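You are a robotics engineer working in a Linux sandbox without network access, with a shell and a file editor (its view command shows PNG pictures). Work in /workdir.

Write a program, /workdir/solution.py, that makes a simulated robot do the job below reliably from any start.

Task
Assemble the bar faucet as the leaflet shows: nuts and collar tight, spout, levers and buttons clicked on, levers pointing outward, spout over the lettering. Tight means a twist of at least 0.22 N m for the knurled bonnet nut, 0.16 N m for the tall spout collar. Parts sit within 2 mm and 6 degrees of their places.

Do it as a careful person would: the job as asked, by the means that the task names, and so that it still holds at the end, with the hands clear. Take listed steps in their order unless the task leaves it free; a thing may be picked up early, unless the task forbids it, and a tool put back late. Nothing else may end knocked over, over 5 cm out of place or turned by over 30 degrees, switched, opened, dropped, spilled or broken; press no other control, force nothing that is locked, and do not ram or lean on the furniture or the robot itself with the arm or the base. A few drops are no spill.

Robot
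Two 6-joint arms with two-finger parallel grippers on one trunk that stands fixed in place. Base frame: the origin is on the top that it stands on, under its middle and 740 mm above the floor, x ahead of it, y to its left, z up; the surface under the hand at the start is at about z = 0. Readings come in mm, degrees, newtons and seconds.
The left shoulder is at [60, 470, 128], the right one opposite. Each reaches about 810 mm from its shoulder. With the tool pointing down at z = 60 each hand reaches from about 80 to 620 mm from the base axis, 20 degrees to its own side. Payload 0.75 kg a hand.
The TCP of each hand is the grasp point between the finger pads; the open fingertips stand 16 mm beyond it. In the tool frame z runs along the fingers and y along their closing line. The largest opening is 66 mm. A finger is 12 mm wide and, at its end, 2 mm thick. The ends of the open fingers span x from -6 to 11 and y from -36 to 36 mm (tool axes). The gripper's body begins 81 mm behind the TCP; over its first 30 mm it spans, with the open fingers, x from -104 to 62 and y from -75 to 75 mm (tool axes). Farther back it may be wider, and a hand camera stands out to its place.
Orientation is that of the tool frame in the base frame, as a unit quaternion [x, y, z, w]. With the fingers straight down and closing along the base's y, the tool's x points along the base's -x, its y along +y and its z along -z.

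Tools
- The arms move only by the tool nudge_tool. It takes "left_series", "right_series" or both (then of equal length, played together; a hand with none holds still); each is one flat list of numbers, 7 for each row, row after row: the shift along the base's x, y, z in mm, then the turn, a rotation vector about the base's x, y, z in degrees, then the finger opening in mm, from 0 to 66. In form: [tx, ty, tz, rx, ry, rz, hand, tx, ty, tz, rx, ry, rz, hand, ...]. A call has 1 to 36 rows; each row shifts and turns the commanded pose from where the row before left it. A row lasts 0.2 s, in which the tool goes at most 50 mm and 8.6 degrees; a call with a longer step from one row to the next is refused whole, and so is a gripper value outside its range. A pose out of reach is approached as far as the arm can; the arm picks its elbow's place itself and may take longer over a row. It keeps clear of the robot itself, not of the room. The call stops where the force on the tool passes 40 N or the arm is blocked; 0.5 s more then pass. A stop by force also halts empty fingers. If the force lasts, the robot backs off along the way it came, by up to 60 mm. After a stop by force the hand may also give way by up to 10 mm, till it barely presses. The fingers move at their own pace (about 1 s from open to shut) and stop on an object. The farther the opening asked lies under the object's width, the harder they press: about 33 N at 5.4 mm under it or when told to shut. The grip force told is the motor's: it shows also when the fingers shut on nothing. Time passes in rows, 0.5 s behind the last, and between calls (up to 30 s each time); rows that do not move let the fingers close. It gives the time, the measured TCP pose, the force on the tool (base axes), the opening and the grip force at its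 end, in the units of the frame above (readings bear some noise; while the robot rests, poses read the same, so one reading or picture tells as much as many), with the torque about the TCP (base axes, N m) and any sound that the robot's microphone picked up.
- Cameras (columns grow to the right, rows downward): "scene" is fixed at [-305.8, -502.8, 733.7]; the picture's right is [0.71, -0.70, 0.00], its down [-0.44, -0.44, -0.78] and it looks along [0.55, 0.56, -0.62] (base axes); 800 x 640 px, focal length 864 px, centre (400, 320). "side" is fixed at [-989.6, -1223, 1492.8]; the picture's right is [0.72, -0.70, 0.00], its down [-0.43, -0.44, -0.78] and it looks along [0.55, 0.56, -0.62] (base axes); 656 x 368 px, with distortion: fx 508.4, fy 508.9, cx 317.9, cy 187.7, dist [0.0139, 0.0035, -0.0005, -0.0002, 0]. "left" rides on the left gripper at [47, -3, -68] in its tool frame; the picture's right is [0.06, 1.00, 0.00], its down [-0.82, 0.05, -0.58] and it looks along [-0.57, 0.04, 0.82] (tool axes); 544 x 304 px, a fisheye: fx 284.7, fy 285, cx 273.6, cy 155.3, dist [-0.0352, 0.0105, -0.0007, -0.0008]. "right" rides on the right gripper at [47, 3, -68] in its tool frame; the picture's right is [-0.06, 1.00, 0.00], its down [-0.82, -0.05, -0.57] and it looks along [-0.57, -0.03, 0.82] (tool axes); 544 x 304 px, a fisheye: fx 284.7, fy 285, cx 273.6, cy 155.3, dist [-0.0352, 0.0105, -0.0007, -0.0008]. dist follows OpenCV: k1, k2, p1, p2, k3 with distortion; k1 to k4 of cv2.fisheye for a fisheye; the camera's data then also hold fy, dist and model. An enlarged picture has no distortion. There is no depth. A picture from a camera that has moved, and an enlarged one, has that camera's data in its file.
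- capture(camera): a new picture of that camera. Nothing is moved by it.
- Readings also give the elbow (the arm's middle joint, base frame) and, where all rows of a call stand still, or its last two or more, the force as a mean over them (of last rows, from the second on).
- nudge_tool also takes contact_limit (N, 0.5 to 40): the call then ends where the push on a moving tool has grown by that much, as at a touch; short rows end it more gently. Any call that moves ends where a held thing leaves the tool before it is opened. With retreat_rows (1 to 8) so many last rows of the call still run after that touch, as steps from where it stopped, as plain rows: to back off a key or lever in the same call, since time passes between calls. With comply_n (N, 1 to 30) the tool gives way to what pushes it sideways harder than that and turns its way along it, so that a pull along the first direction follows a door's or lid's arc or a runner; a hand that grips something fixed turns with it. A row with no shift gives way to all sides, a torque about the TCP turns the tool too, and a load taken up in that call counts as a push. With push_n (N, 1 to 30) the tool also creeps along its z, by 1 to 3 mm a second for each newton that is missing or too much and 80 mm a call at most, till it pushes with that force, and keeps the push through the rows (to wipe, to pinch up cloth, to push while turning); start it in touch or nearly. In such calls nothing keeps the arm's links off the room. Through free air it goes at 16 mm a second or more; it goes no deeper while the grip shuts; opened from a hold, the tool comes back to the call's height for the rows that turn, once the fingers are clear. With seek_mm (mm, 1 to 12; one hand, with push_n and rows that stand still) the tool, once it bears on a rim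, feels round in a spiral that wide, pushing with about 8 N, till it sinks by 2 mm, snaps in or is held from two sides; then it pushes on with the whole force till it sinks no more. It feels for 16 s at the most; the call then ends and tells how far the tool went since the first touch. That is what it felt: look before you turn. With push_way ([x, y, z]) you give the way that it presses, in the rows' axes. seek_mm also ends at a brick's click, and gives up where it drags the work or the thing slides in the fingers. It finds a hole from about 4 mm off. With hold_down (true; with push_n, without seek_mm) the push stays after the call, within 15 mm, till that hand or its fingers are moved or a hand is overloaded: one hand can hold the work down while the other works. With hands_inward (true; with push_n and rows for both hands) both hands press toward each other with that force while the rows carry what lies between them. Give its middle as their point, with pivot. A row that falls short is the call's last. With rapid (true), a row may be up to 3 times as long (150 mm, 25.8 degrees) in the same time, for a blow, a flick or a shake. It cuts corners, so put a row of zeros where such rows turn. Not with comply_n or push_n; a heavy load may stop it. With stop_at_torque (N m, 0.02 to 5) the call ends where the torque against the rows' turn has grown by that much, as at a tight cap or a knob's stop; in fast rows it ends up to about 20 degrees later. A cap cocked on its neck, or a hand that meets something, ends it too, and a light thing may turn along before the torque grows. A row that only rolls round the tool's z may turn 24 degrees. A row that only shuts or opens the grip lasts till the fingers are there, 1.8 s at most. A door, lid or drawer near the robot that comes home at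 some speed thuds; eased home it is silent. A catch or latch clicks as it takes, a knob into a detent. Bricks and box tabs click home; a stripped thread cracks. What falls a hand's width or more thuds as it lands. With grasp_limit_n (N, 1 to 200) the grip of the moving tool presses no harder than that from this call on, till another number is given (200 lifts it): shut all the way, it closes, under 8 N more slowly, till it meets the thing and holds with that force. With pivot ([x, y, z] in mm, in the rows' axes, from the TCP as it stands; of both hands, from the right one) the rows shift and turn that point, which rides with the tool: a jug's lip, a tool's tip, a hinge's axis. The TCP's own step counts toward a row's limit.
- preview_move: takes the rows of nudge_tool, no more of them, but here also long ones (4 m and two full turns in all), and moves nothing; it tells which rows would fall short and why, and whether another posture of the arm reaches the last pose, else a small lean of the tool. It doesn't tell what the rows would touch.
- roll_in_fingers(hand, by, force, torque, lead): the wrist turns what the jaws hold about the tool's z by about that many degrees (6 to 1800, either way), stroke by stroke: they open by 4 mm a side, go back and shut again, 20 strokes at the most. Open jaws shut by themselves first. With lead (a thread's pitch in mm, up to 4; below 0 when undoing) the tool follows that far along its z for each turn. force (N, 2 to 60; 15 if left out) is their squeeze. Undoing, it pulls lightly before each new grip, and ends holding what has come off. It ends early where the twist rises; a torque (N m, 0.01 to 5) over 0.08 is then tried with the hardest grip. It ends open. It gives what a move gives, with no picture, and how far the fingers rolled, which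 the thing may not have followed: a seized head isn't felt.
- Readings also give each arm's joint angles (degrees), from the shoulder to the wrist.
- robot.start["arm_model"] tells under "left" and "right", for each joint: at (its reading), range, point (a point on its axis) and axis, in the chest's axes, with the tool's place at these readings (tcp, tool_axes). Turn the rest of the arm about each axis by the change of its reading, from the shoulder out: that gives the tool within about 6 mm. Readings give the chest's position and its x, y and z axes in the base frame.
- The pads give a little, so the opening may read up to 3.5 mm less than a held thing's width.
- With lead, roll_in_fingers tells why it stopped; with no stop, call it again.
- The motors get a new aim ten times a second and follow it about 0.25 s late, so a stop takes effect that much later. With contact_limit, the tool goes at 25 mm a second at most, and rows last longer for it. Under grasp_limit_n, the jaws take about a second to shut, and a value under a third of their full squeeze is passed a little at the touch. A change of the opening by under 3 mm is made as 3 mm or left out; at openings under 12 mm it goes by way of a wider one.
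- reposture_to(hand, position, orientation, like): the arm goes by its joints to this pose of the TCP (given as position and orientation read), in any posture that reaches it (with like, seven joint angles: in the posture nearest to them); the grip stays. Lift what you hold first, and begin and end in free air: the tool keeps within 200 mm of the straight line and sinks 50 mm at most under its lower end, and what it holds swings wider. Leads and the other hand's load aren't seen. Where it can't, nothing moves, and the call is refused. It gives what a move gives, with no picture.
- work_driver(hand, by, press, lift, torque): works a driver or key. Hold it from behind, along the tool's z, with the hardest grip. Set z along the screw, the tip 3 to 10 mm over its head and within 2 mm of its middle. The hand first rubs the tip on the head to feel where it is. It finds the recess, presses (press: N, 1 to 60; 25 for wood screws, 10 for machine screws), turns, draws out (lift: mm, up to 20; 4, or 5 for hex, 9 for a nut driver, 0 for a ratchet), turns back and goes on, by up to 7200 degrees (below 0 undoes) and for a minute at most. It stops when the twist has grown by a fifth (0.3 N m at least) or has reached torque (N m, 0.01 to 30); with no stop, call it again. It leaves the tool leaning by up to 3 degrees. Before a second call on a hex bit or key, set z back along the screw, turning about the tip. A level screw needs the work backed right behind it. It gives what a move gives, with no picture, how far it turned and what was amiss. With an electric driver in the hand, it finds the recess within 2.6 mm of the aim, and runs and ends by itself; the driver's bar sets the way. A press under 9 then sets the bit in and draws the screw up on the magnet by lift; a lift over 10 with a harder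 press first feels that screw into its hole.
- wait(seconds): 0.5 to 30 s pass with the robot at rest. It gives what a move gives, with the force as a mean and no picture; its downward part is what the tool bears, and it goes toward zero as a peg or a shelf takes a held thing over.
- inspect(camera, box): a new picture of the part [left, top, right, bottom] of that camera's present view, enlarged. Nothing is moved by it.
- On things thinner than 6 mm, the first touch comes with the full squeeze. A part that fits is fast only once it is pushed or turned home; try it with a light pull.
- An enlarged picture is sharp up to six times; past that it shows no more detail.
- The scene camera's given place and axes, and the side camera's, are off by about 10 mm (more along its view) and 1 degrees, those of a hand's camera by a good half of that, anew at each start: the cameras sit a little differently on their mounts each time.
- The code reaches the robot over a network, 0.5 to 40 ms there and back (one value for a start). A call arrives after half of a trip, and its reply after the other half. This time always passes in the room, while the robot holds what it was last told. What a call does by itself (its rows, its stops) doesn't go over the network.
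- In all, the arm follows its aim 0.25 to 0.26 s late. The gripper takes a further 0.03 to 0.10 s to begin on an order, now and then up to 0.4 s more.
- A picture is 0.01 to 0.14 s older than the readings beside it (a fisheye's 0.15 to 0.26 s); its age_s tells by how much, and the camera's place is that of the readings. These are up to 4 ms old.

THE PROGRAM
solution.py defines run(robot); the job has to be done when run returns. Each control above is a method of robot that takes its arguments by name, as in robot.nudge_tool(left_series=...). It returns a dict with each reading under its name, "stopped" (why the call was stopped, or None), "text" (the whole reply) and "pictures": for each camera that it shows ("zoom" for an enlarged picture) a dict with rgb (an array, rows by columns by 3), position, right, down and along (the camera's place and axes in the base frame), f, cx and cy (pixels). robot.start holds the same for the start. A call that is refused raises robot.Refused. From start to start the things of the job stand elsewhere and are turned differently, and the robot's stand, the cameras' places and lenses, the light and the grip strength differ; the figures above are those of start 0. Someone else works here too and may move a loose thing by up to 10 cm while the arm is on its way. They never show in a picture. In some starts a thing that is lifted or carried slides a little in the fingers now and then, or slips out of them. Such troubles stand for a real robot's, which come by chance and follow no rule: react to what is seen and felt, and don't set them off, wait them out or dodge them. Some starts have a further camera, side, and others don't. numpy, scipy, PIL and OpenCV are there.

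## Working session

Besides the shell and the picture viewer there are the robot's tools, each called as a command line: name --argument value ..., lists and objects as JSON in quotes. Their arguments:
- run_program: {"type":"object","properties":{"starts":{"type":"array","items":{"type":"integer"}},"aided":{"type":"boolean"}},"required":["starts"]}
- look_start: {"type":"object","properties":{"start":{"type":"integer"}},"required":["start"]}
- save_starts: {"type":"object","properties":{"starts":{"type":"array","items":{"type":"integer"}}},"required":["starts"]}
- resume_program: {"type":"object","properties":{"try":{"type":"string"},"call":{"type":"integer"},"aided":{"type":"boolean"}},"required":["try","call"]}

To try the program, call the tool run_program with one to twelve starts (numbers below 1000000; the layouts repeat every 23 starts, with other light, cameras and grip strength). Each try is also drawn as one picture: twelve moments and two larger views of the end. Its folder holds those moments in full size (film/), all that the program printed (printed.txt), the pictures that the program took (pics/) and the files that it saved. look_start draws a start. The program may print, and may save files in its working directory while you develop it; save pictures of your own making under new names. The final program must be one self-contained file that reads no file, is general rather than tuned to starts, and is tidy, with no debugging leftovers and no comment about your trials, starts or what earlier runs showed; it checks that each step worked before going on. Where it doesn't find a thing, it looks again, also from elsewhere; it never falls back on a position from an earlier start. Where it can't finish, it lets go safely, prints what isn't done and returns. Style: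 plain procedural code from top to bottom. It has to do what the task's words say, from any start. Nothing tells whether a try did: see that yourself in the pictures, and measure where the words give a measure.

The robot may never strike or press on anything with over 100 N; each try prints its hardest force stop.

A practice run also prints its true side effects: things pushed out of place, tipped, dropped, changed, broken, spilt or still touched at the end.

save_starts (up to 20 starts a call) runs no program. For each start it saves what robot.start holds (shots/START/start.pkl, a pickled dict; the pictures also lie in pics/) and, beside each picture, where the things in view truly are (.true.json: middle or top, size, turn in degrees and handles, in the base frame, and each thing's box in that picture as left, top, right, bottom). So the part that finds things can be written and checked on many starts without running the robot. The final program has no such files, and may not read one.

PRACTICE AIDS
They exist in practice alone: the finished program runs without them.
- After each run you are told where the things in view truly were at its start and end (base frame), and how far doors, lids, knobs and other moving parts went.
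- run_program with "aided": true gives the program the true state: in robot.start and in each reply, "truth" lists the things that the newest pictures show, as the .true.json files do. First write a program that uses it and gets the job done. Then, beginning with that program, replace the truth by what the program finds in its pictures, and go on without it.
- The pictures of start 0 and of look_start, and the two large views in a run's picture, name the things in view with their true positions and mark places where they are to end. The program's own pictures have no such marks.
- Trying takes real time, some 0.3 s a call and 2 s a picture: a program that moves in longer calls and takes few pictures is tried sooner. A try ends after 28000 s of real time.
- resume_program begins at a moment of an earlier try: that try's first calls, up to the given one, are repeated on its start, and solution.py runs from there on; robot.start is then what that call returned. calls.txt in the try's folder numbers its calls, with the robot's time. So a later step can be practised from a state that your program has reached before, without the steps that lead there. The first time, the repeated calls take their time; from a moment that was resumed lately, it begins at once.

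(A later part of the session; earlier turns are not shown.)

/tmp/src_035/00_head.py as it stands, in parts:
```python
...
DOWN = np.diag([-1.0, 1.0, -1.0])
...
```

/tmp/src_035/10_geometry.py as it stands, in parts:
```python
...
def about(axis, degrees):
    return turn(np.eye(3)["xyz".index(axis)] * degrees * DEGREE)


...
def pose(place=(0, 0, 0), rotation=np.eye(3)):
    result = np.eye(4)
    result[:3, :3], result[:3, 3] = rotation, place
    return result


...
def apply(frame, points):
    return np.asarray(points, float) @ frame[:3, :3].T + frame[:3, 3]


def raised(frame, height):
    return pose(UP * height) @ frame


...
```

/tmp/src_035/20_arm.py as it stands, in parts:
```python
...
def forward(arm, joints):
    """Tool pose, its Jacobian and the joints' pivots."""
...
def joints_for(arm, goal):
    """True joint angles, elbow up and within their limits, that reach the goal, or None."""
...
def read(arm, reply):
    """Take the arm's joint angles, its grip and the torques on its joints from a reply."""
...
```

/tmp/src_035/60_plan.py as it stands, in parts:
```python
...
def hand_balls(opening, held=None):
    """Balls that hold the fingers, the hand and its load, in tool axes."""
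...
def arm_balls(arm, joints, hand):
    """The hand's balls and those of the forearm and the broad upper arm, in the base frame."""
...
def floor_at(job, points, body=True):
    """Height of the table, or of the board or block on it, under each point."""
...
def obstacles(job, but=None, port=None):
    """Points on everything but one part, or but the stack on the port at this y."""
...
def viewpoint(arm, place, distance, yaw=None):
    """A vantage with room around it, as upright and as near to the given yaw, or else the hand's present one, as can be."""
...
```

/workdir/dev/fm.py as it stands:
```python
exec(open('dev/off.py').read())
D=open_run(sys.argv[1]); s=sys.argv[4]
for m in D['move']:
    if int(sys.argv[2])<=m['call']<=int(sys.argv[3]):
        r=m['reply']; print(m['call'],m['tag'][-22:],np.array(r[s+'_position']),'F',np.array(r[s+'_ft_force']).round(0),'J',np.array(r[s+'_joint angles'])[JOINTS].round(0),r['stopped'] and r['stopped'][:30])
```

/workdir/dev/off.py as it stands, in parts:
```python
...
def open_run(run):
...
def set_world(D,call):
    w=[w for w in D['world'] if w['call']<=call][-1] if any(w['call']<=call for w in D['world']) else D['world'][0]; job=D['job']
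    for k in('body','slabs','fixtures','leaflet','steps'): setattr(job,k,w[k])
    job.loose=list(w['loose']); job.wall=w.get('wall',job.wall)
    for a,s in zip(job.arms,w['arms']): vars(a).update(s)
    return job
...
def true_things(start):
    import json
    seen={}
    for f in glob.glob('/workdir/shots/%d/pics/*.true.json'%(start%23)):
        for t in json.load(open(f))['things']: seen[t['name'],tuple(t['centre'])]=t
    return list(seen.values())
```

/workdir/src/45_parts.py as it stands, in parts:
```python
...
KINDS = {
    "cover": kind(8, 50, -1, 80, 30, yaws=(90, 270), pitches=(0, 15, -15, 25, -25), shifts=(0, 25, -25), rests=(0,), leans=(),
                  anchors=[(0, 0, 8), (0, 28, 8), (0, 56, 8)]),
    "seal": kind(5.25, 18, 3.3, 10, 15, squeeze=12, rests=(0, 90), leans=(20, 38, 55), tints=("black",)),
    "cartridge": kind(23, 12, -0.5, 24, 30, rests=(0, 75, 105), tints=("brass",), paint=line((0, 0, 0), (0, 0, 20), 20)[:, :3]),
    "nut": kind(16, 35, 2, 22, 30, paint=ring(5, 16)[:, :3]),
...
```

```bash
cd /workdir && cat dev/harness.py; cat mk
```

```text
# ======== dev harness
import pickle, time as _time, os, traceback
LOG=Record(calls=0,views=0,pics=0,stack=[],t0=_time.time(),reply=None,out=open('log.txt','w'),rec=open('log.pkl','wb'),job=None,step='')
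np.set_printoptions(precision=1,suppress=True,linewidth=200)
_plain=('left_','right_','time_s','chest','left joints','right joints','stops so')
def say(*a): print('#%d v%d'%(LOG.calls,LOG.views),' '*len(LOG.stack),*a,file=LOG.out,flush=True)
def _rec(kind,**d): pickle.dump((kind,d),LOG.rec); LOG.rec.flush()
def _tag(): return LOG.step+':'+'/'.join(LOG.stack[-2:])
def _spy(robot):
    def wrap(name):
        f=getattr(robot,name)
        def g(**k):
            r=f(**k); LOG.calls+=1
            if name in('capture','inspect'): LOG.pics+=1
            elif name!='preview_move':
                LOG.reply=r
                odd=[l for l in r['text'].split('\n') if l and not l.startswith(_plain+('hardest press',))]
                if odd: say('!!',' | '.join(odd).replace('; the commanded pose is now the measured one','')[:200])
                _rec('move',call=LOG.calls,tag=_tag(),args={a:b for a,b in k.items()},reply={a:b for a,b in r.items() if a not in('pictures','text')})
            return r
        return g
    return Record(start=robot.start,Refused=robot.Refused,**{n:wrap(n) for n in('nudge_tool','capture','inspect','preview_move','roll_in_fingers','wait','reposture_to')})
_make_view=make_view
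def make_view(arm,picture):
    v=_make_view(arm,picture); v.index=LOG.views; LOG.views+=1
    _rec('view',tag=_tag(),call=LOG.calls,n=LOG.pics,side=arm.side,width=arm.width,joints=arm.joints,offsets=arm.offsets,mount=arm.mount,shift=arm.shift,table=arm.table,body=arm.job.body,pic={k:x for k,x in picture.items() if k!='rgb'})
    return v
_fit=fit
def _mname(model): return next((k for k,m in MODELS.items() if m is model),'BARE' if model is BARE_BODY else None)
def fit(views,model,guess,cov,*a,**k):
    t=_time.process_time(); f=_fit(views,model,guess,cov,*a,**k)
    _rec('fit',tag=_tag(),views=[v.index for v in views],model=_mname(model) or model,guess=guess,cov=cov,found=f,cpu=_time.process_time()-t)
    if LOG.stack and LOG.stack[-1] not in('identify','find_spout','examine','calibrate'):
        say('fit',_mname(model) or 'asm',f and '%.2f n%d moved %s'%(f.score,f.count,twist_between(guess,f.pose)/np.repeat([1,DEGREE],3)))
    return f
def _pose(P): return '%s tilt %.0f yaw %.0f'%(P[:3,3],angle_between(P[:3,2],UP),np.degrees(np.arctan2(P[1,0],P[0,0])))
def _brief(x):
    if isinstance(x,Record):
        if hasattr(x,'side'): return x.side
        if hasattr(x,'entry'): return '<%s %d>'%(x.kind,round(x.y/50))
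        if hasattr(x,'kind'): return '(%s %s %s m%.1f)'%(x.colour or '',x.kind,_pose(x.pose),getattr(x,'merit',0))
        if hasattr(x,'grip'): return 'plan %s cost %.0f slant %.0f place %s'%(x.arm.side,getattr(x,'cost',-1),angle_between(x.grip[:3,2],-UP),x.place is not None and _pose(x.place))
        return ''
    if isinstance(x,np.ndarray): return _pose(x) if x.shape==(4,4) else str(x) if x.size<7 else ''
    if isinstance(x,(list,tuple)): return '['+' '.join(_brief(y) for y in x[:6])+']'
    return '%.1f'%x if isinstance(x,float) else str(x)
def _world(job): return dict(wall=job.wall,body=job.body,loose=[Record(**vars(p)) for p in job.loose],slabs=job.slabs,fixtures=job.fixtures,leaflet=getattr(job,'leaflet',None),steps=job.steps,
    arms=[{k:v for k,v in vars(a).items() if k not in('job','lens')} for a in job.arms])
def _trace(name,after=None,enter=True):
    f=globals().get(name)
    if f is None: return
    def g(*a,**k):
        if name=='carry_out': LOG.step='%s%d'%(a[1].kind[:4],round(a[1].y/50))
        if name in('set_up','carry_out'): LOG.job=a[0]
        if name in('carry_out','plan_for','recover','finish'): _rec('world',tag=_tag()+'>'+name,call=LOG.calls,**_world(a[0]))
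        if enter: say(name,*map(_brief,a))
        LOG.stack.append(name); t=_time.process_time()
        try: r=f(*a,**k)
        finally: LOG.stack.pop()
        if after: say('->',name,after(r,*a),'cpu %.1f'%(_time.process_time()-t))
        return r
    globals()[name]=g
def _arm(arm): return 'w %.1f tq %s'%(arm.width,arm.torques)
for _n in 'set_up carry_out fetch lift put_on_anew turn_straight set_down put_on bring_over leave_on check screw_down click_on take_again recover regain_body finish put_away free_hand stand_over clear_way'.split(): _trace(_n)
_res=lambda r,*a:_brief(r)
_trace('calibrate',_res); _trace('find_spout',lambda r,job,*a:_brief(job.loose)+' boards '+' '.join(_pose(s.pose) for s in a[1]))
_trace('survey',lambda r,job:''.join('\n      '+_brief(p) for p in sorted(job.loose,key=lambda p:p.kind)))
_trace('scan',enter=False); _trace('identify',lambda r,job,view,place,*a:'at %s %s'%(place[:2],_brief(r)),False)
_trace('examine',_res); _trace('plan_for',_res,False); _trace('find',lambda r,*a:len(r),False)
_trace('take_hold',lambda r,arm,*a:_arm(arm)); _trace('watch_spout',lambda r,arm:'%s %s z %s at %s'%(r,arm.held.in_hand[:3,3],arm.held.in_hand[:3,2]*10,_pose(held_at(arm))),False); _trace('sight_held',lambda r,arm:'%s %s z %s'%(r,arm.held.in_hand[:3,3],arm.held.in_hand[:3,2]*10),False)
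_trace('sight_through_cover',lambda r,arm:_pose(arm.job.body),False); _trace('sight_part',enter=False); _trace('sight_body',lambda r,arm:_pose(arm.job.body),False)
_trace('bring_over',lambda r,arm,spot:_pose(held_at(arm)),False)
_trace('sink',lambda r,arm,*a:str(r)+' '+_pose(held_at(arm))+' '+_arm(arm),False)
_trace('stroke',lambda r,arm,spot:'%s turned %.0f'%(r,spot.turned),False); _trace('press_home',lambda r,arm,spot:'%s tip %s'%(spot.fast,apply(inverse(arm.job.body)@tool_pose(arm),FINGERTIP)),False)
_trace('check_part',_res,False); _trace('check_seal',_res,False)
def succeeds(action,*arguments):
    try: action(*arguments)
    except Exception as trouble:
        say('TROUBLE',traceback.format_exc() if not isinstance(trouble,RuntimeError) else '%s @ %s'%(trouble,'/'.join(f.name for f in traceback.extract_tb(trouble.__traceback__) if f.name not in('g','need','succeeds'))))
        print('#%d %s: %s'%(LOG.calls,LOG.step,repr(trouble) if not isinstance(trouble,RuntimeError) else trouble)); LOG.troubles=getattr(LOG,'troubles',0)+1
        if LOG.troubles>globals().get('MAX_TROUBLES',14): raise KeyboardInterrupt
        return False
    return True
_run=run
def run(robot):
    _rec('start',start=robot.start)
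    try: (globals().get('experiment') or _run)(_spy(robot))
    except (Exception,KeyboardInterrupt): print(traceback.format_exc()[-300:])
    finally:
        if LOG.job: _rec('world',tag='end',call=LOG.calls,**_world(LOG.job))
        print('calls',LOG.calls,'pics',LOG.pics,'real %.0f'%(_time.time()-LOG.t0),'cpu %.0f'%_time.process_time())
#!/bin/bash
# ./mk [experiment file]: build solution.py with the dev harness
cd /workdir; cat src/*.py dev/harness.py $1 > solution.py; python -c "import ast;ast.parse(open('solution.py').read())"
```

```bash
cd /workdir && sed -n 60,110p runs/037_start25/log.txt | cut -c1-220; python dev/pl.py 037_start25; python - <<'E'
exec(open('/workdir/dev/off.py').read())
for t in true_things(2): print(t['name'],t['centre'],t.get('turn'))
E
```

```text
#163 v111     -> identify at [290. 276.] None cpu 0.8
#166 v113     -> identify at [412. 318.] None cpu 0.7
#167 v114     -> identify at [290. 276.] None cpu 0.8
#170 v116     -> identify at [412. 320.] None cpu 0.8
#173 v118     -> identify at [414. 334.] None cpu 0.7
#173 v118   -> survey 
      (red button [ 381.5 -216.4   14.2] tilt 0 yaw 0 m2.0)
      (blue button [ 381.3 -276.1   14.5] tilt 0 yaw 0 m2.4)
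      ( cartridge [365.7  74.7  27.3] tilt 3 yaw -0 m1.8)
      ( cartridge [278.2 254.3  33.2] tilt 0 yaw 0 m3.0)
      ( collar [  66.7 -299.    16.9] tilt 90 yaw 147 m2.8)
      ( cover [114.7 310.4   8.4] tilt 0 yaw 156 m6.0)
      (blue lever [ 117.1 -182.8   14.5] tilt 0 yaw -141 m3.8)
      (red lever [ 261.1 -278.4   24.6] tilt 0 yaw 89 m3.9)
      ( nut [411.  -88.5  15.9] tilt 0 yaw -0 m3.7)
      ( nut [ 231.7 -431.5   17.8] tilt 2 yaw -1 m2.3)
      ( seal [174.7  54.3   4.1] tilt 0 yaw 0 m2.1)
      ( seal [368.2   8.    4.4] tilt 0 yaw -0 m2.5)
      ( seal [208.7 380.5   4.5] tilt 0 yaw 0 m2.6)
      ( spout [ 369.3 -361.    53.1] tilt 2 yaw -1 minf) cpu 69.5
#173 v118  carry_out  <cover 0>
#173 v118   fetch  <cover 0>
#173 v118    -> find 1 cpu 0.0
#173 v118    -> plan_for plan left cost 42 slant 25 place False cpu 0.4
#173 v118    examine left ( cover [114.7 310.4   8.4] tilt 0 yaw 156 m6.0)
#175 v119     -> identify at [114.7 310.4] ( cover [114.3 310.6   8.4] tilt 2 yaw 156 m7.3) cpu 0.7
#177 v121      -> identify at [152. 288.] None cpu 1.0
#178 v122      -> identify at [164. 312.] None cpu 0.9
#180 v123      fit cover 0.67 n215 moved [-0.3  0.1 -0.7 -0.2 -0.1  0.1]
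#180 v123    -> examine ( cover [114.2 310.7   7.7] tilt 2 yaw 156 m7.3) cpu 3.7
#180 v123    -> plan_for None cpu 0.1
#180 v123    -> plan_for None cpu 0.2
#180 v123  TROUBLE there is no room to grip the cover @ carry_out/fetch/lose
#180 v123  recover  <cover 0>
#180 v123   free_hand left
#181 v123   free_hand right
#181 v123   regain_body right
#185 v125    fit asm 0.67 n391 moved [-0.3 -0.   0.  -0.1 -0.1 -0. ]
#185 v125  carry_out  <cover 0>
#185 v125   fetch  <cover 0>
#187 v125     !! the left upper arm leant on something, up to 41 N | stopped in row 21 (left hand): the force on the tool passed its limit at 40 N (the readings are from after the stop)
#187 v125  TROUBLE the left arm was held up on its way @ carry_out/fetch/find/travel
#187 v125  recover  <cover 0>
#187 v125   free_hand left
#187 v125   free_hand right
#187 v125   regain_body right
#188 v125    !! the left upper arm leant on something, up to 17 N
#191 v127    fit asm 0.68 n383 moved [-0.2  0.1 -0.2  0.1 -0.   0.1]
#191 v127  carry_out  <cover 0>
#191 v127   fetch  <cover 0>
#193 v127     !! the left upper arm leant on something, up to 48 N | stopped in row 20 (left hand): the force on the tool passed its limit at 40 N (the readings are from after the stop)
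037_start25 wall 580.4575208026484
  cover     [115. 310.   8.] tilt 0 left c42 sl25  vp d224 lean 30 0.6s
  seal      [368.   8.   4.] tilt 0 left c17 sl0  vp d154 lean 0 3.3s
  seal      [209. 380.   5.] tilt 0 left c31 sl15  vp d154 lean 15 3.4s
  seal      [175.  54.   4.] tilt 0 right c17 sl0  vp d154 lean 0 3.1s
  cartridge [278. 254.  33.] tilt 0 left c14 sl0  vp d168 lean 0 3.4s
  cartridge [366.  75.  27.] tilt 3 left c-1 sl0 place [140. -15.] vp d168 lean 0 3.3s
  nut       [411. -89.  16.] tilt 0 right c15 sl0  vp d166 lean 0 3.5s
  nut       [ 232. -432.   18.] tilt 2 right c31 sl15  vp d206 lean 0 3.4s
  collar    [  67. -299.   17.] tilt 90 right c85 sl45  vp d170 lean 15 0.5s
  lever     [ 261. -256.   25.] tilt 0 right c16 sl0  vp d186 lean 0 0.8s
  lever     [ 100. -197.   15.] tilt 0 right c16 sl0  vp d186 lean 0 0.8s
  button    [ 382. -216.   14.] tilt 0 right c15 sl0  vp d154 lean 0 3.5s
  button    [ 381. -276.   14.] tilt 0 right c14 sl0  vp d154 lean 0 3.5s
  spout     [ 325. -361.  117.] tilt 2 right c63 sl48  vp d224 lean 0 0.4s
brass tap body [275.0, -40.0, 36.0] None
chrome deck cover [112.0, 312.0, 8.0] None
seat seal [173.0, 56.0, 5.0] None
seat seal [366.0, 9.0, 5.0] None
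seat seal [205.0, 381.0, 5.0] None
valve cartridge [275.0, 255.0, 33.0] None
valve cartridge [365.0, 79.0, 23.0] None
knurled bonnet nut [409.0, -87.0, 16.0] None
knurled bonnet nut [230.0, -431.0, 16.0] None
tall spout collar [66.0, -298.0, 18.0] None
red banded lever [260.0, -252.0, 24.0] None
blue banded lever [97.0, -197.0, 14.0] None
index button [380.0, -215.0, 16.0] None
index button [380.0, -275.0, 16.0] None
gooseneck spout [325.0, -360.0, 100.0] None
spout parts board [285.0, -290.0, 27.0] None
```

```bash
cd /workdir && cat > dev/c25.py <<'E'
exec(open('dev/off.py').read())
D=open_run('037_start25'); w=[w for w in D['world'] if 'carry_out' in w['tag']][0]; job=set_world(D,w['call'])
part=[p for p in job.loose if p.kind=='cover'][0]; spec=KINDS['cover']; arm=job.arms[0]
tree,hand=obstacles(job,but=part),hand_balls(66)
def parts(arm,goal):
    joints=joints_for(arm,goal)
    if joints is None: return None
    balls=arm_balls(arm,joints,hand); c,r=balls[:,:3],balls[:,3]
    x,y,z=(apply(forward(arm,joints-arm.offsets)[0],hand[:,:3])-arm.pivots[0]*[1,1,0]).T
    fb=(np.maximum(np.hypot(x,y)-103-0.2*z,z-90)-hand[:,3]).min()
    return np.round([(tree.query(c)[0]-r).min(),(job.wall-c[:,1]-r).min(),fb,(c[:,2]-r-floor_at(job,c)).min()]),np.degrees(joints).round()
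for yaw,pitch,shift in product((90,270),(0,15,-15,25,-25,35,-35),(0,25,45,-25)):
    grip=pose((0,shift,-1),about('z',yaw)@about('y',pitch)@DOWN)@pose(-spec.pinch)
    print(yaw,pitch,shift,parts(arm,part.pose@grip),(parts(arm,raised(part.pose@grip,38)) or [None])[0])
print(job.wall)
for yaw in (0,120,-120,60,-60):
    g=viewpoint(arm,np.array([114,311,36.]),255,yaw); print(yaw,g[:3,3],parts(arm,g))
E
python dev/c25.py; python dev/fm.py 037_start25 180 188 left | cut -c1-200
```

```text
90 0 0 (array([ 42., -17.,  -6.,   4.]), array([ 72., -19., 154.,  -0.,  45., -41.])) [ 45. -50.   2.  42.]
90 0 25 (array([61.,  3., 10.,  4.]), array([ 77., -15., 150.,  -0.,  44., -36.])) [ 67. -30.  18.  42.]
90 0 45 (array([75., 19., 24.,  4.]), array([ 81., -12., 147.,  -0.,  44., -33.])) [ 85. -13.  26.  42.]
90 0 -25 (array([ 23., -34., -18.,   4.]), array([ 66., -23., 157.,  -0.,  46., -48.])) [ 25. -66. -10.  42.]
90 15 0 (array([46., 35.,  8.,  3.]), array([ 82.,  -8., 146., -10.,  55., -25.])) [57.  2.  9. 41.]
90 15 25 (array([68., 56., 26.,  3.]), array([ 85.,  -5., 142.,  -9.,  56., -23.])) [76. 23. 31. 41.]
90 15 45 (array([71., 72., 41.,  3.]), array([ 87.,  -2., 139.,  -8.,  57., -21.])) [73. 41. 36. 41.]
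90 15 -25 (array([26., 15., -6.,  3.]), array([ 78., -12., 150., -11.,  55., -28.])) [ 36. -20.  -5.  41.]
90 -15 0 (array([ 29., -40., -14.,   3.]), array([ 57., -26., 161.,  20.,  39., -72.])) [ 34. -71.  -6.  41.]
90 -15 25 (array([ 48., -30.,  -3.,   3.]), array([ 65., -22., 158.,  19.,  36., -64.])) [ 53. -64.   6.  41.]
90 -15 45 (array([ 60., -17.,  11.,   3.]), array([ 70., -19., 156.,  19.,  34., -59.])) [ 65. -52.  10.  41.]
90 -15 -25 (array([ 10., -41., -28.,   3.]), array([ 47., -29., 163.,  21.,  42., -82.])) [ 14. -68. -17.  41.]
90 25 0 (array([48., 76., 20.,  2.]), array([ 86.,  -1., 141., -13.,  63., -19.])) [58. 42. 17. 40.]
90 25 25 (array([69., 95., 39.,  2.]), array([ 89.,   3., 137., -12.,  64., -18.])) [76. 63. 39. 40.]
90 25 45 (array([ 56., 109.,  55.,   2.]), array([ 90.,   5., 133., -11.,  65., -17.])) [56. 79. 47. 40.]
90 25 -25 (array([28., 57.,  2.,  2.]), array([ 83.,  -4., 146., -14.,  61., -21.])) [43. 20.  0. 40.]
90 -25 0 (array([ 13., -27., -18.,   2.]), array([  43.,  -27.,  164.,   38.,   40., -101.])) [ 25. -56. -11.  40.]
90 -25 25 (array([ 34., -29.,  -9.,   2.]), array([ 53., -24., 163.,  40.,  35., -93.])) [ 43. -64.  -4.  40.]
90 -25 45 (array([ 51., -24.,  -0.,   2.]), array([ 60., -21., 161.,  41.,  31., -87.])) [ 54. -61.  -1.  40.]
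90 -25 -25 (array([ -3., -11., -33.,   2.]), array([  31.,  -28.,  165.,   36.,   45., -109.])) [  8. -33. -20.  40.]
90 35 0 (array([ 48., 117.,  33.,   2.]), array([ 89.,   7., 136., -15.,  70., -15.])) [59. 84. 26. 40.]
90 35 25 (array([ 66., 133.,  53.,   2.]), array([ 91.,  10., 131., -14.,  72., -14.])) [ 66. 102.  45.  40.]
90 35 45 (array([ 46., 145.,  70.,   2.]), array([ 93.,  12., 127., -13.,  74., -14.])) [ 46. 116.  62.  40.]
90 35 -25 (array([ 28., 100.,  11.,   2.]), array([ 87.,   4., 141., -16.,  68., -16.])) [44. 64.  5. 40.]
90 -35 0 (array([ -2.,   9., -23.,   2.]), array([  27.,  -22.,  167.,   52.,   46., -128.])) [ 18. -16. -19.  40.]
90 -35 25 (array([ 17.,  -5., -15.,   2.]), array([  39.,  -21.,  166.,   58.,   40., -123.])) [ 37. -40. -15.  40.]
90 -35 45 (array([ 35.,  -8., -14.,   2.]), array([  48.,  -19.,  165.,   63.,   36., -119.])) [ 47. -48.  -4.  40.]
90 -35 -25 (array([-15.,  30., -40.,   2.]), array([  15.,  -22.,  167.,   46.,   52., -134.])) [  3.  16. -22.  40.]
270 0 0 (array([ 30., -22.,  -8.,   4.]), array([ 71., -20., 155.,  -0.,  45., 137.])) [ 41. -54.  -2.  42.]
270 0 25 (array([39., -3., -2.,  4.]), array([ 76., -16., 151.,  -0.,  44., 142.])) [ 61. -36.  12.  42.]
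270 0 45 (array([45., 14., 14.,  4.]), array([ 80., -13., 148.,  -0.,  44., 146.])) [ 73. -19.  25.  42.]
270 0 -25 (array([ 11., -38., -23.,   4.]), array([ 64., -24., 158.,  -0.,  46., 130.])) [ 23. -69. -14.  42.]
270 15 0 (array([  6., -40., -20.,   3.]), array([ 54., -26., 161.,  21.,  39., 105.])) [ 25. -70. -10.  41.]
270 15 25 (array([ 15., -32., -13.,   3.]), array([ 63., -23., 159.,  20.,  36., 113.])) [ 38. -65.   3.  41.]
270 15 45 (array([ 20., -20., -13.,   3.]), array([ 68., -20., 157.,  19.,  34., 119.])) [ 41. -55.  12.  41.]
270 15 -25 (array([ -9., -37., -33.,   3.]), array([ 44., -29., 163.,  21.,  43.,  95.])) [ 10. -63. -19.  41.]
270 -15 0 (array([45., 28.,  0.,  3.]), array([ 81., -10., 147., -10.,  55., 154.])) [55. -6.  7. 41.]
270 -15 25 (array([65., 49., 24.,  3.]), array([ 84.,  -6., 143.,  -9.,  56., 156.])) [77. 16. 25. 41.]
270 -15 45 (array([76., 65., 29.,  3.]), array([ 87.,  -3., 140.,  -8.,  57., 158.])) [93. 34. 35. 41.]
270 -15 -25 (array([ 25.,   8., -12.,   3.]), array([ 77., -14., 151., -11.,  55., 150.])) [ 34. -27.  -8.  41.]
270 25 0 (array([ -9., -21., -37.,   2.]), array([ 40., -26., 165.,  39.,  40.,  76.])) [ 17. -50. -14.  40.]
270 25 25 (array([ 11., -26., -38.,   2.]), array([ 51., -24., 163.,  41.,  35.,  84.])) [ 21. -61.  -5.  40.]
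270 25 45 (array([ 14., -22., -37.,   2.]), array([ 58., -21., 162.,  42.,  32.,  90.])) [ 22. -60.   0.  40.]
270 25 -25 (array([-19.,  -4., -37.,   2.]), array([ 28., -27., 166.,  36.,  46.,  67.])) [  1. -25. -23.  40.]
270 -25 0 (array([47., 68., 18.,  2.]), array([ 86.,  -2., 142., -13.,  63., 160.])) [58. 34. 15. 40.]
270 -25 25 (array([68., 88., 31.,  2.]), array([ 88.,   1., 138., -12.,  64., 162.])) [77. 56. 34. 40.]
270 -25 45 (array([ 86., 103.,  38.,   2.]), array([ 90.,   4., 134., -11.,  65., 163.])) [93. 73. 52. 40.]
270 -25 -25 (array([27., 49., -5.,  2.]), array([ 83.,  -6., 146., -15.,  62., 158.])) [41. 13. -4. 40.]
270 35 0 (array([-21.,  16., -35.,   2.]), array([ 25., -21., 167.,  52.,  46.,  49.])) [  7.  -8. -27.  40.]
270 35 25 (array([ -2.,   1., -35.,   2.]), array([ 37., -20., 167.,  59.,  41.,  54.])) [ 12. -33. -27.  40.]
270 35 45 (array([ 13.,  -3., -34.,   2.]), array([ 46., -18., 166.,  64.,  36.,  57.])) [ 13. -44. -27.  40.]
270 35 -25 (array([-18.,  37., -45.,   2.]), array([ 12., -20., 167.,  46.,  51.,  43.])) [  3.  25. -27.  40.]
270 -35 0 (array([ 48., 110.,  30.,   2.]), array([ 89.,   5., 137., -15.,  70., 164.])) [59. 76. 23. 40.]
270 -35 25 (array([ 70., 126.,  39.,   2.]), array([ 91.,   9., 132., -14.,  72., 165.])) [77. 95. 46. 40.]
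270 -35 45 (array([ 87., 139.,  43.,   2.]), array([ 92.,  11., 128., -13.,  74., 166.])) [ 94. 110.  61.  40.]
270 -35 -25 (array([28., 92.,  8.,  2.]), array([ 86.,   2., 142., -17.,  69., 163.])) [44. 56.  2. 40.]
580.4575208026484
0 [ 46.3  393.77 187.2 ] (array([ 69.,  50.,  67., 147.]), array([-160.,  -65.,  145.,  -26.,  117., -168.]))
120 [149.62 234.33 200.77] (array([160.,  26., 100., 176.]), array([  70.,  -10.,  107.,   -0.,   97., -170.]))
-120 [113.37 403.28 196.56] (array([ 83.,  26.,  80., 162.]), array([   7.,  -68.,  141.,   18.,   98., -109.]))
60 [130.03 228.18 200.87] (array([171.,  26.,  99., 177.]), array([ 74., -10., 107.,   1.,  97., 164.]))
-60 [ 93.54 407.16 192.95] (array([ 83.,  64.,  81., 162.]), array([ -1., -73., 142.,  20., 104., -85.]))
181 ove0:recover/free_hand [128.7 198.  182.5] F [-4. 13. -4.] J [ 75.   5.  98.   2. 107. 118.] None
182 e0:recover/regain_body [257.8 265.6 264.3] F [10. -9.  9.] J [ 47. -14.  98.  -2.  95.  51.] None
183 e0:recover/regain_body [257.5 265.9 264.1] F [ 8. -8.  6.] J [ 47. -14.  98.  -2.  95.  51.] None
186 cove0:fetch/find [257.3 266.1 264. ] F [ 7. -7.  4.] J [ 47. -14.  98.  -2.  95.  51.] None
187 cove0:fetch/find [165.6 322.3 221.9] F [ 4. -3. -8.] J [ 47. -23. 116.   7. 104.  49.] stopped in row 21 (left hand):
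188 e0:recover/regain_body [262.  261.4 258.3] F [  9. -10.   8.] J [ 47. -12.  97.  -2.  97.  51.] None
```

```bash
cd /workdir && cat dev/ed.py && cat > dev/jr.py <<'E'
exec(open('dev/off.py').read())
for d in sorted(glob.glob('runs/03[5-7]_*')):
    try: D=open_run(d[5:])
    except Exception as e: print(d,e); continue
    out=[]
    for s in('left','right'):
        J=np.array([m['reply'][s+'_joint angles'] for m in D['move']]); i=J[:,1].argmin()
        out.append('%s waist %4.0f..%4.0f sh %4.0f (%s)'%(s,J[:,0].min(),J[:,0].max(),J[i,1],D['move'][i]['tag']))
    print(d,*out)
print(np.degrees(D['job'].arms[0].limits))
E
python dev/jr.py
```

```text
import re
def sub(fn,a,b,n=1):
    p='/workdir/src/'+fn; s=open(p).read(); assert s.count(a)>=1,(fn,a); assert n==0 or s.count(a)==n,(fn,a,s.count(a)); open(p,'w').write(s.replace(a,b))
def func(fn,name,new):
    p='/workdir/src/'+fn; s=open(p).read(); m=re.search(r'^def %s\(.*?(?=^\S|\Z)'%name,s[0:],re.S|re.M)
    i=s.index('def %s('%name) if s.startswith('def %s('%name) else s.index('\ndef %s('%name)+1
    m=re.search(r'\n\n\n(?=\S)|\n*\Z',s[i:]); j=i+m.start()
    open(p,'w').write(s[:i]+new.strip('\n')+s[j:] if new.strip() else s[:i]+s[j:].lstrip('\n'))
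runs/035_start1 left waist  -10..  90 sh  -14 (:set_up/calibrate) right waist  -10..  82 sh  -23 (nut1:fetch/examine)
runs/035_start3 left waist  -10..  82 sh  -17 (:set_up/calibrate) right waist  -10..  86 sh  -26 (nut-1:fetch/examine)
runs/035_start4 left waist  -12..  81 sh  -27 (seal0:fetch/take_hold) right waist  -10..  80 sh  -30 (coll0:fetch/examine)
runs/035_start6 left waist  -10..  80 sh  -15 (:set_up/survey) right waist  -20..  80 sh  -24 (nut1:fetch/take_hold)
runs/036_start1 left waist   45..  69 sh  -13 (spou0:bring_over/bring_over) right waist   -6..  68 sh  -14 (spou0:finish)
runs/037_start10 left waist  -10..  81 sh  -17 (cart1:fetch/find) right waist  -10..  81 sh  -31 (nut-1:fetch/examine)
runs/037_start11 left waist   -9..  81 sh  -24 (seal-1:fetch/examine) right waist   -9..  83 sh  -22 (leve-1:fetch/examine)
runs/037_start23 left waist   -9..  82 sh  -21 (:set_up/calibrate) right waist   -9..  82 sh  -32 (nut-1:fetch/examine)
runs/037_start24 left waist  -10..  91 sh  -14 (:set_up/survey) right waist   -9..  90 sh  -23 (nut1:fetch/examine)
runs/037_start25 left waist  -10..  80 sh  -24 (cove0:fetch/find) right waist  -10..  80 sh  -24 (:set_up/calibrate)
runs/037_start26 left waist  -10..  81 sh  -21 (cart-1:fetch/examine) right waist  -10..  86 sh  -24 (nut-1:fetch/examine)
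runs/037_start27 left waist  -12..  81 sh  -26 (seal-1:fetch/take_hold) right waist  -10..  80 sh  -29 (coll0:fetch/examine)
runs/037_start28 left waist  -11..  92 sh  -16 (butt-1:click_on/press_home) right waist  -19..  89 sh  -23 (:set_up/calibrate)
runs/037_start29 left waist  -10..  81 sh  -14 (:set_up/calibrate) right waist  -16..  80 sh  -24 (:set_up/calibrate)
runs/037_start30 left waist  -10..  84 sh  -17 (:set_up/survey) right waist  -20..  81 sh  -30 (coll0:fetch/examine)
runs/037_start8 left waist   -8..  88 sh  -14 (:set_up/survey) right waist  -15..  94 sh  -34 (leve-1:fetch/take_hold)
runs/037_start9 left waist  -10..  86 sh  -24 (cart-1:fetch/examine) right waist  -10..  80 sh  -21 (coll0:fetch/take_hold)
[[-171.  171.]
 [-100.   66.]
 [  26.  174.]
 [-171.  171.]
 [  12.  122.]
 [-171.  171.]]
```

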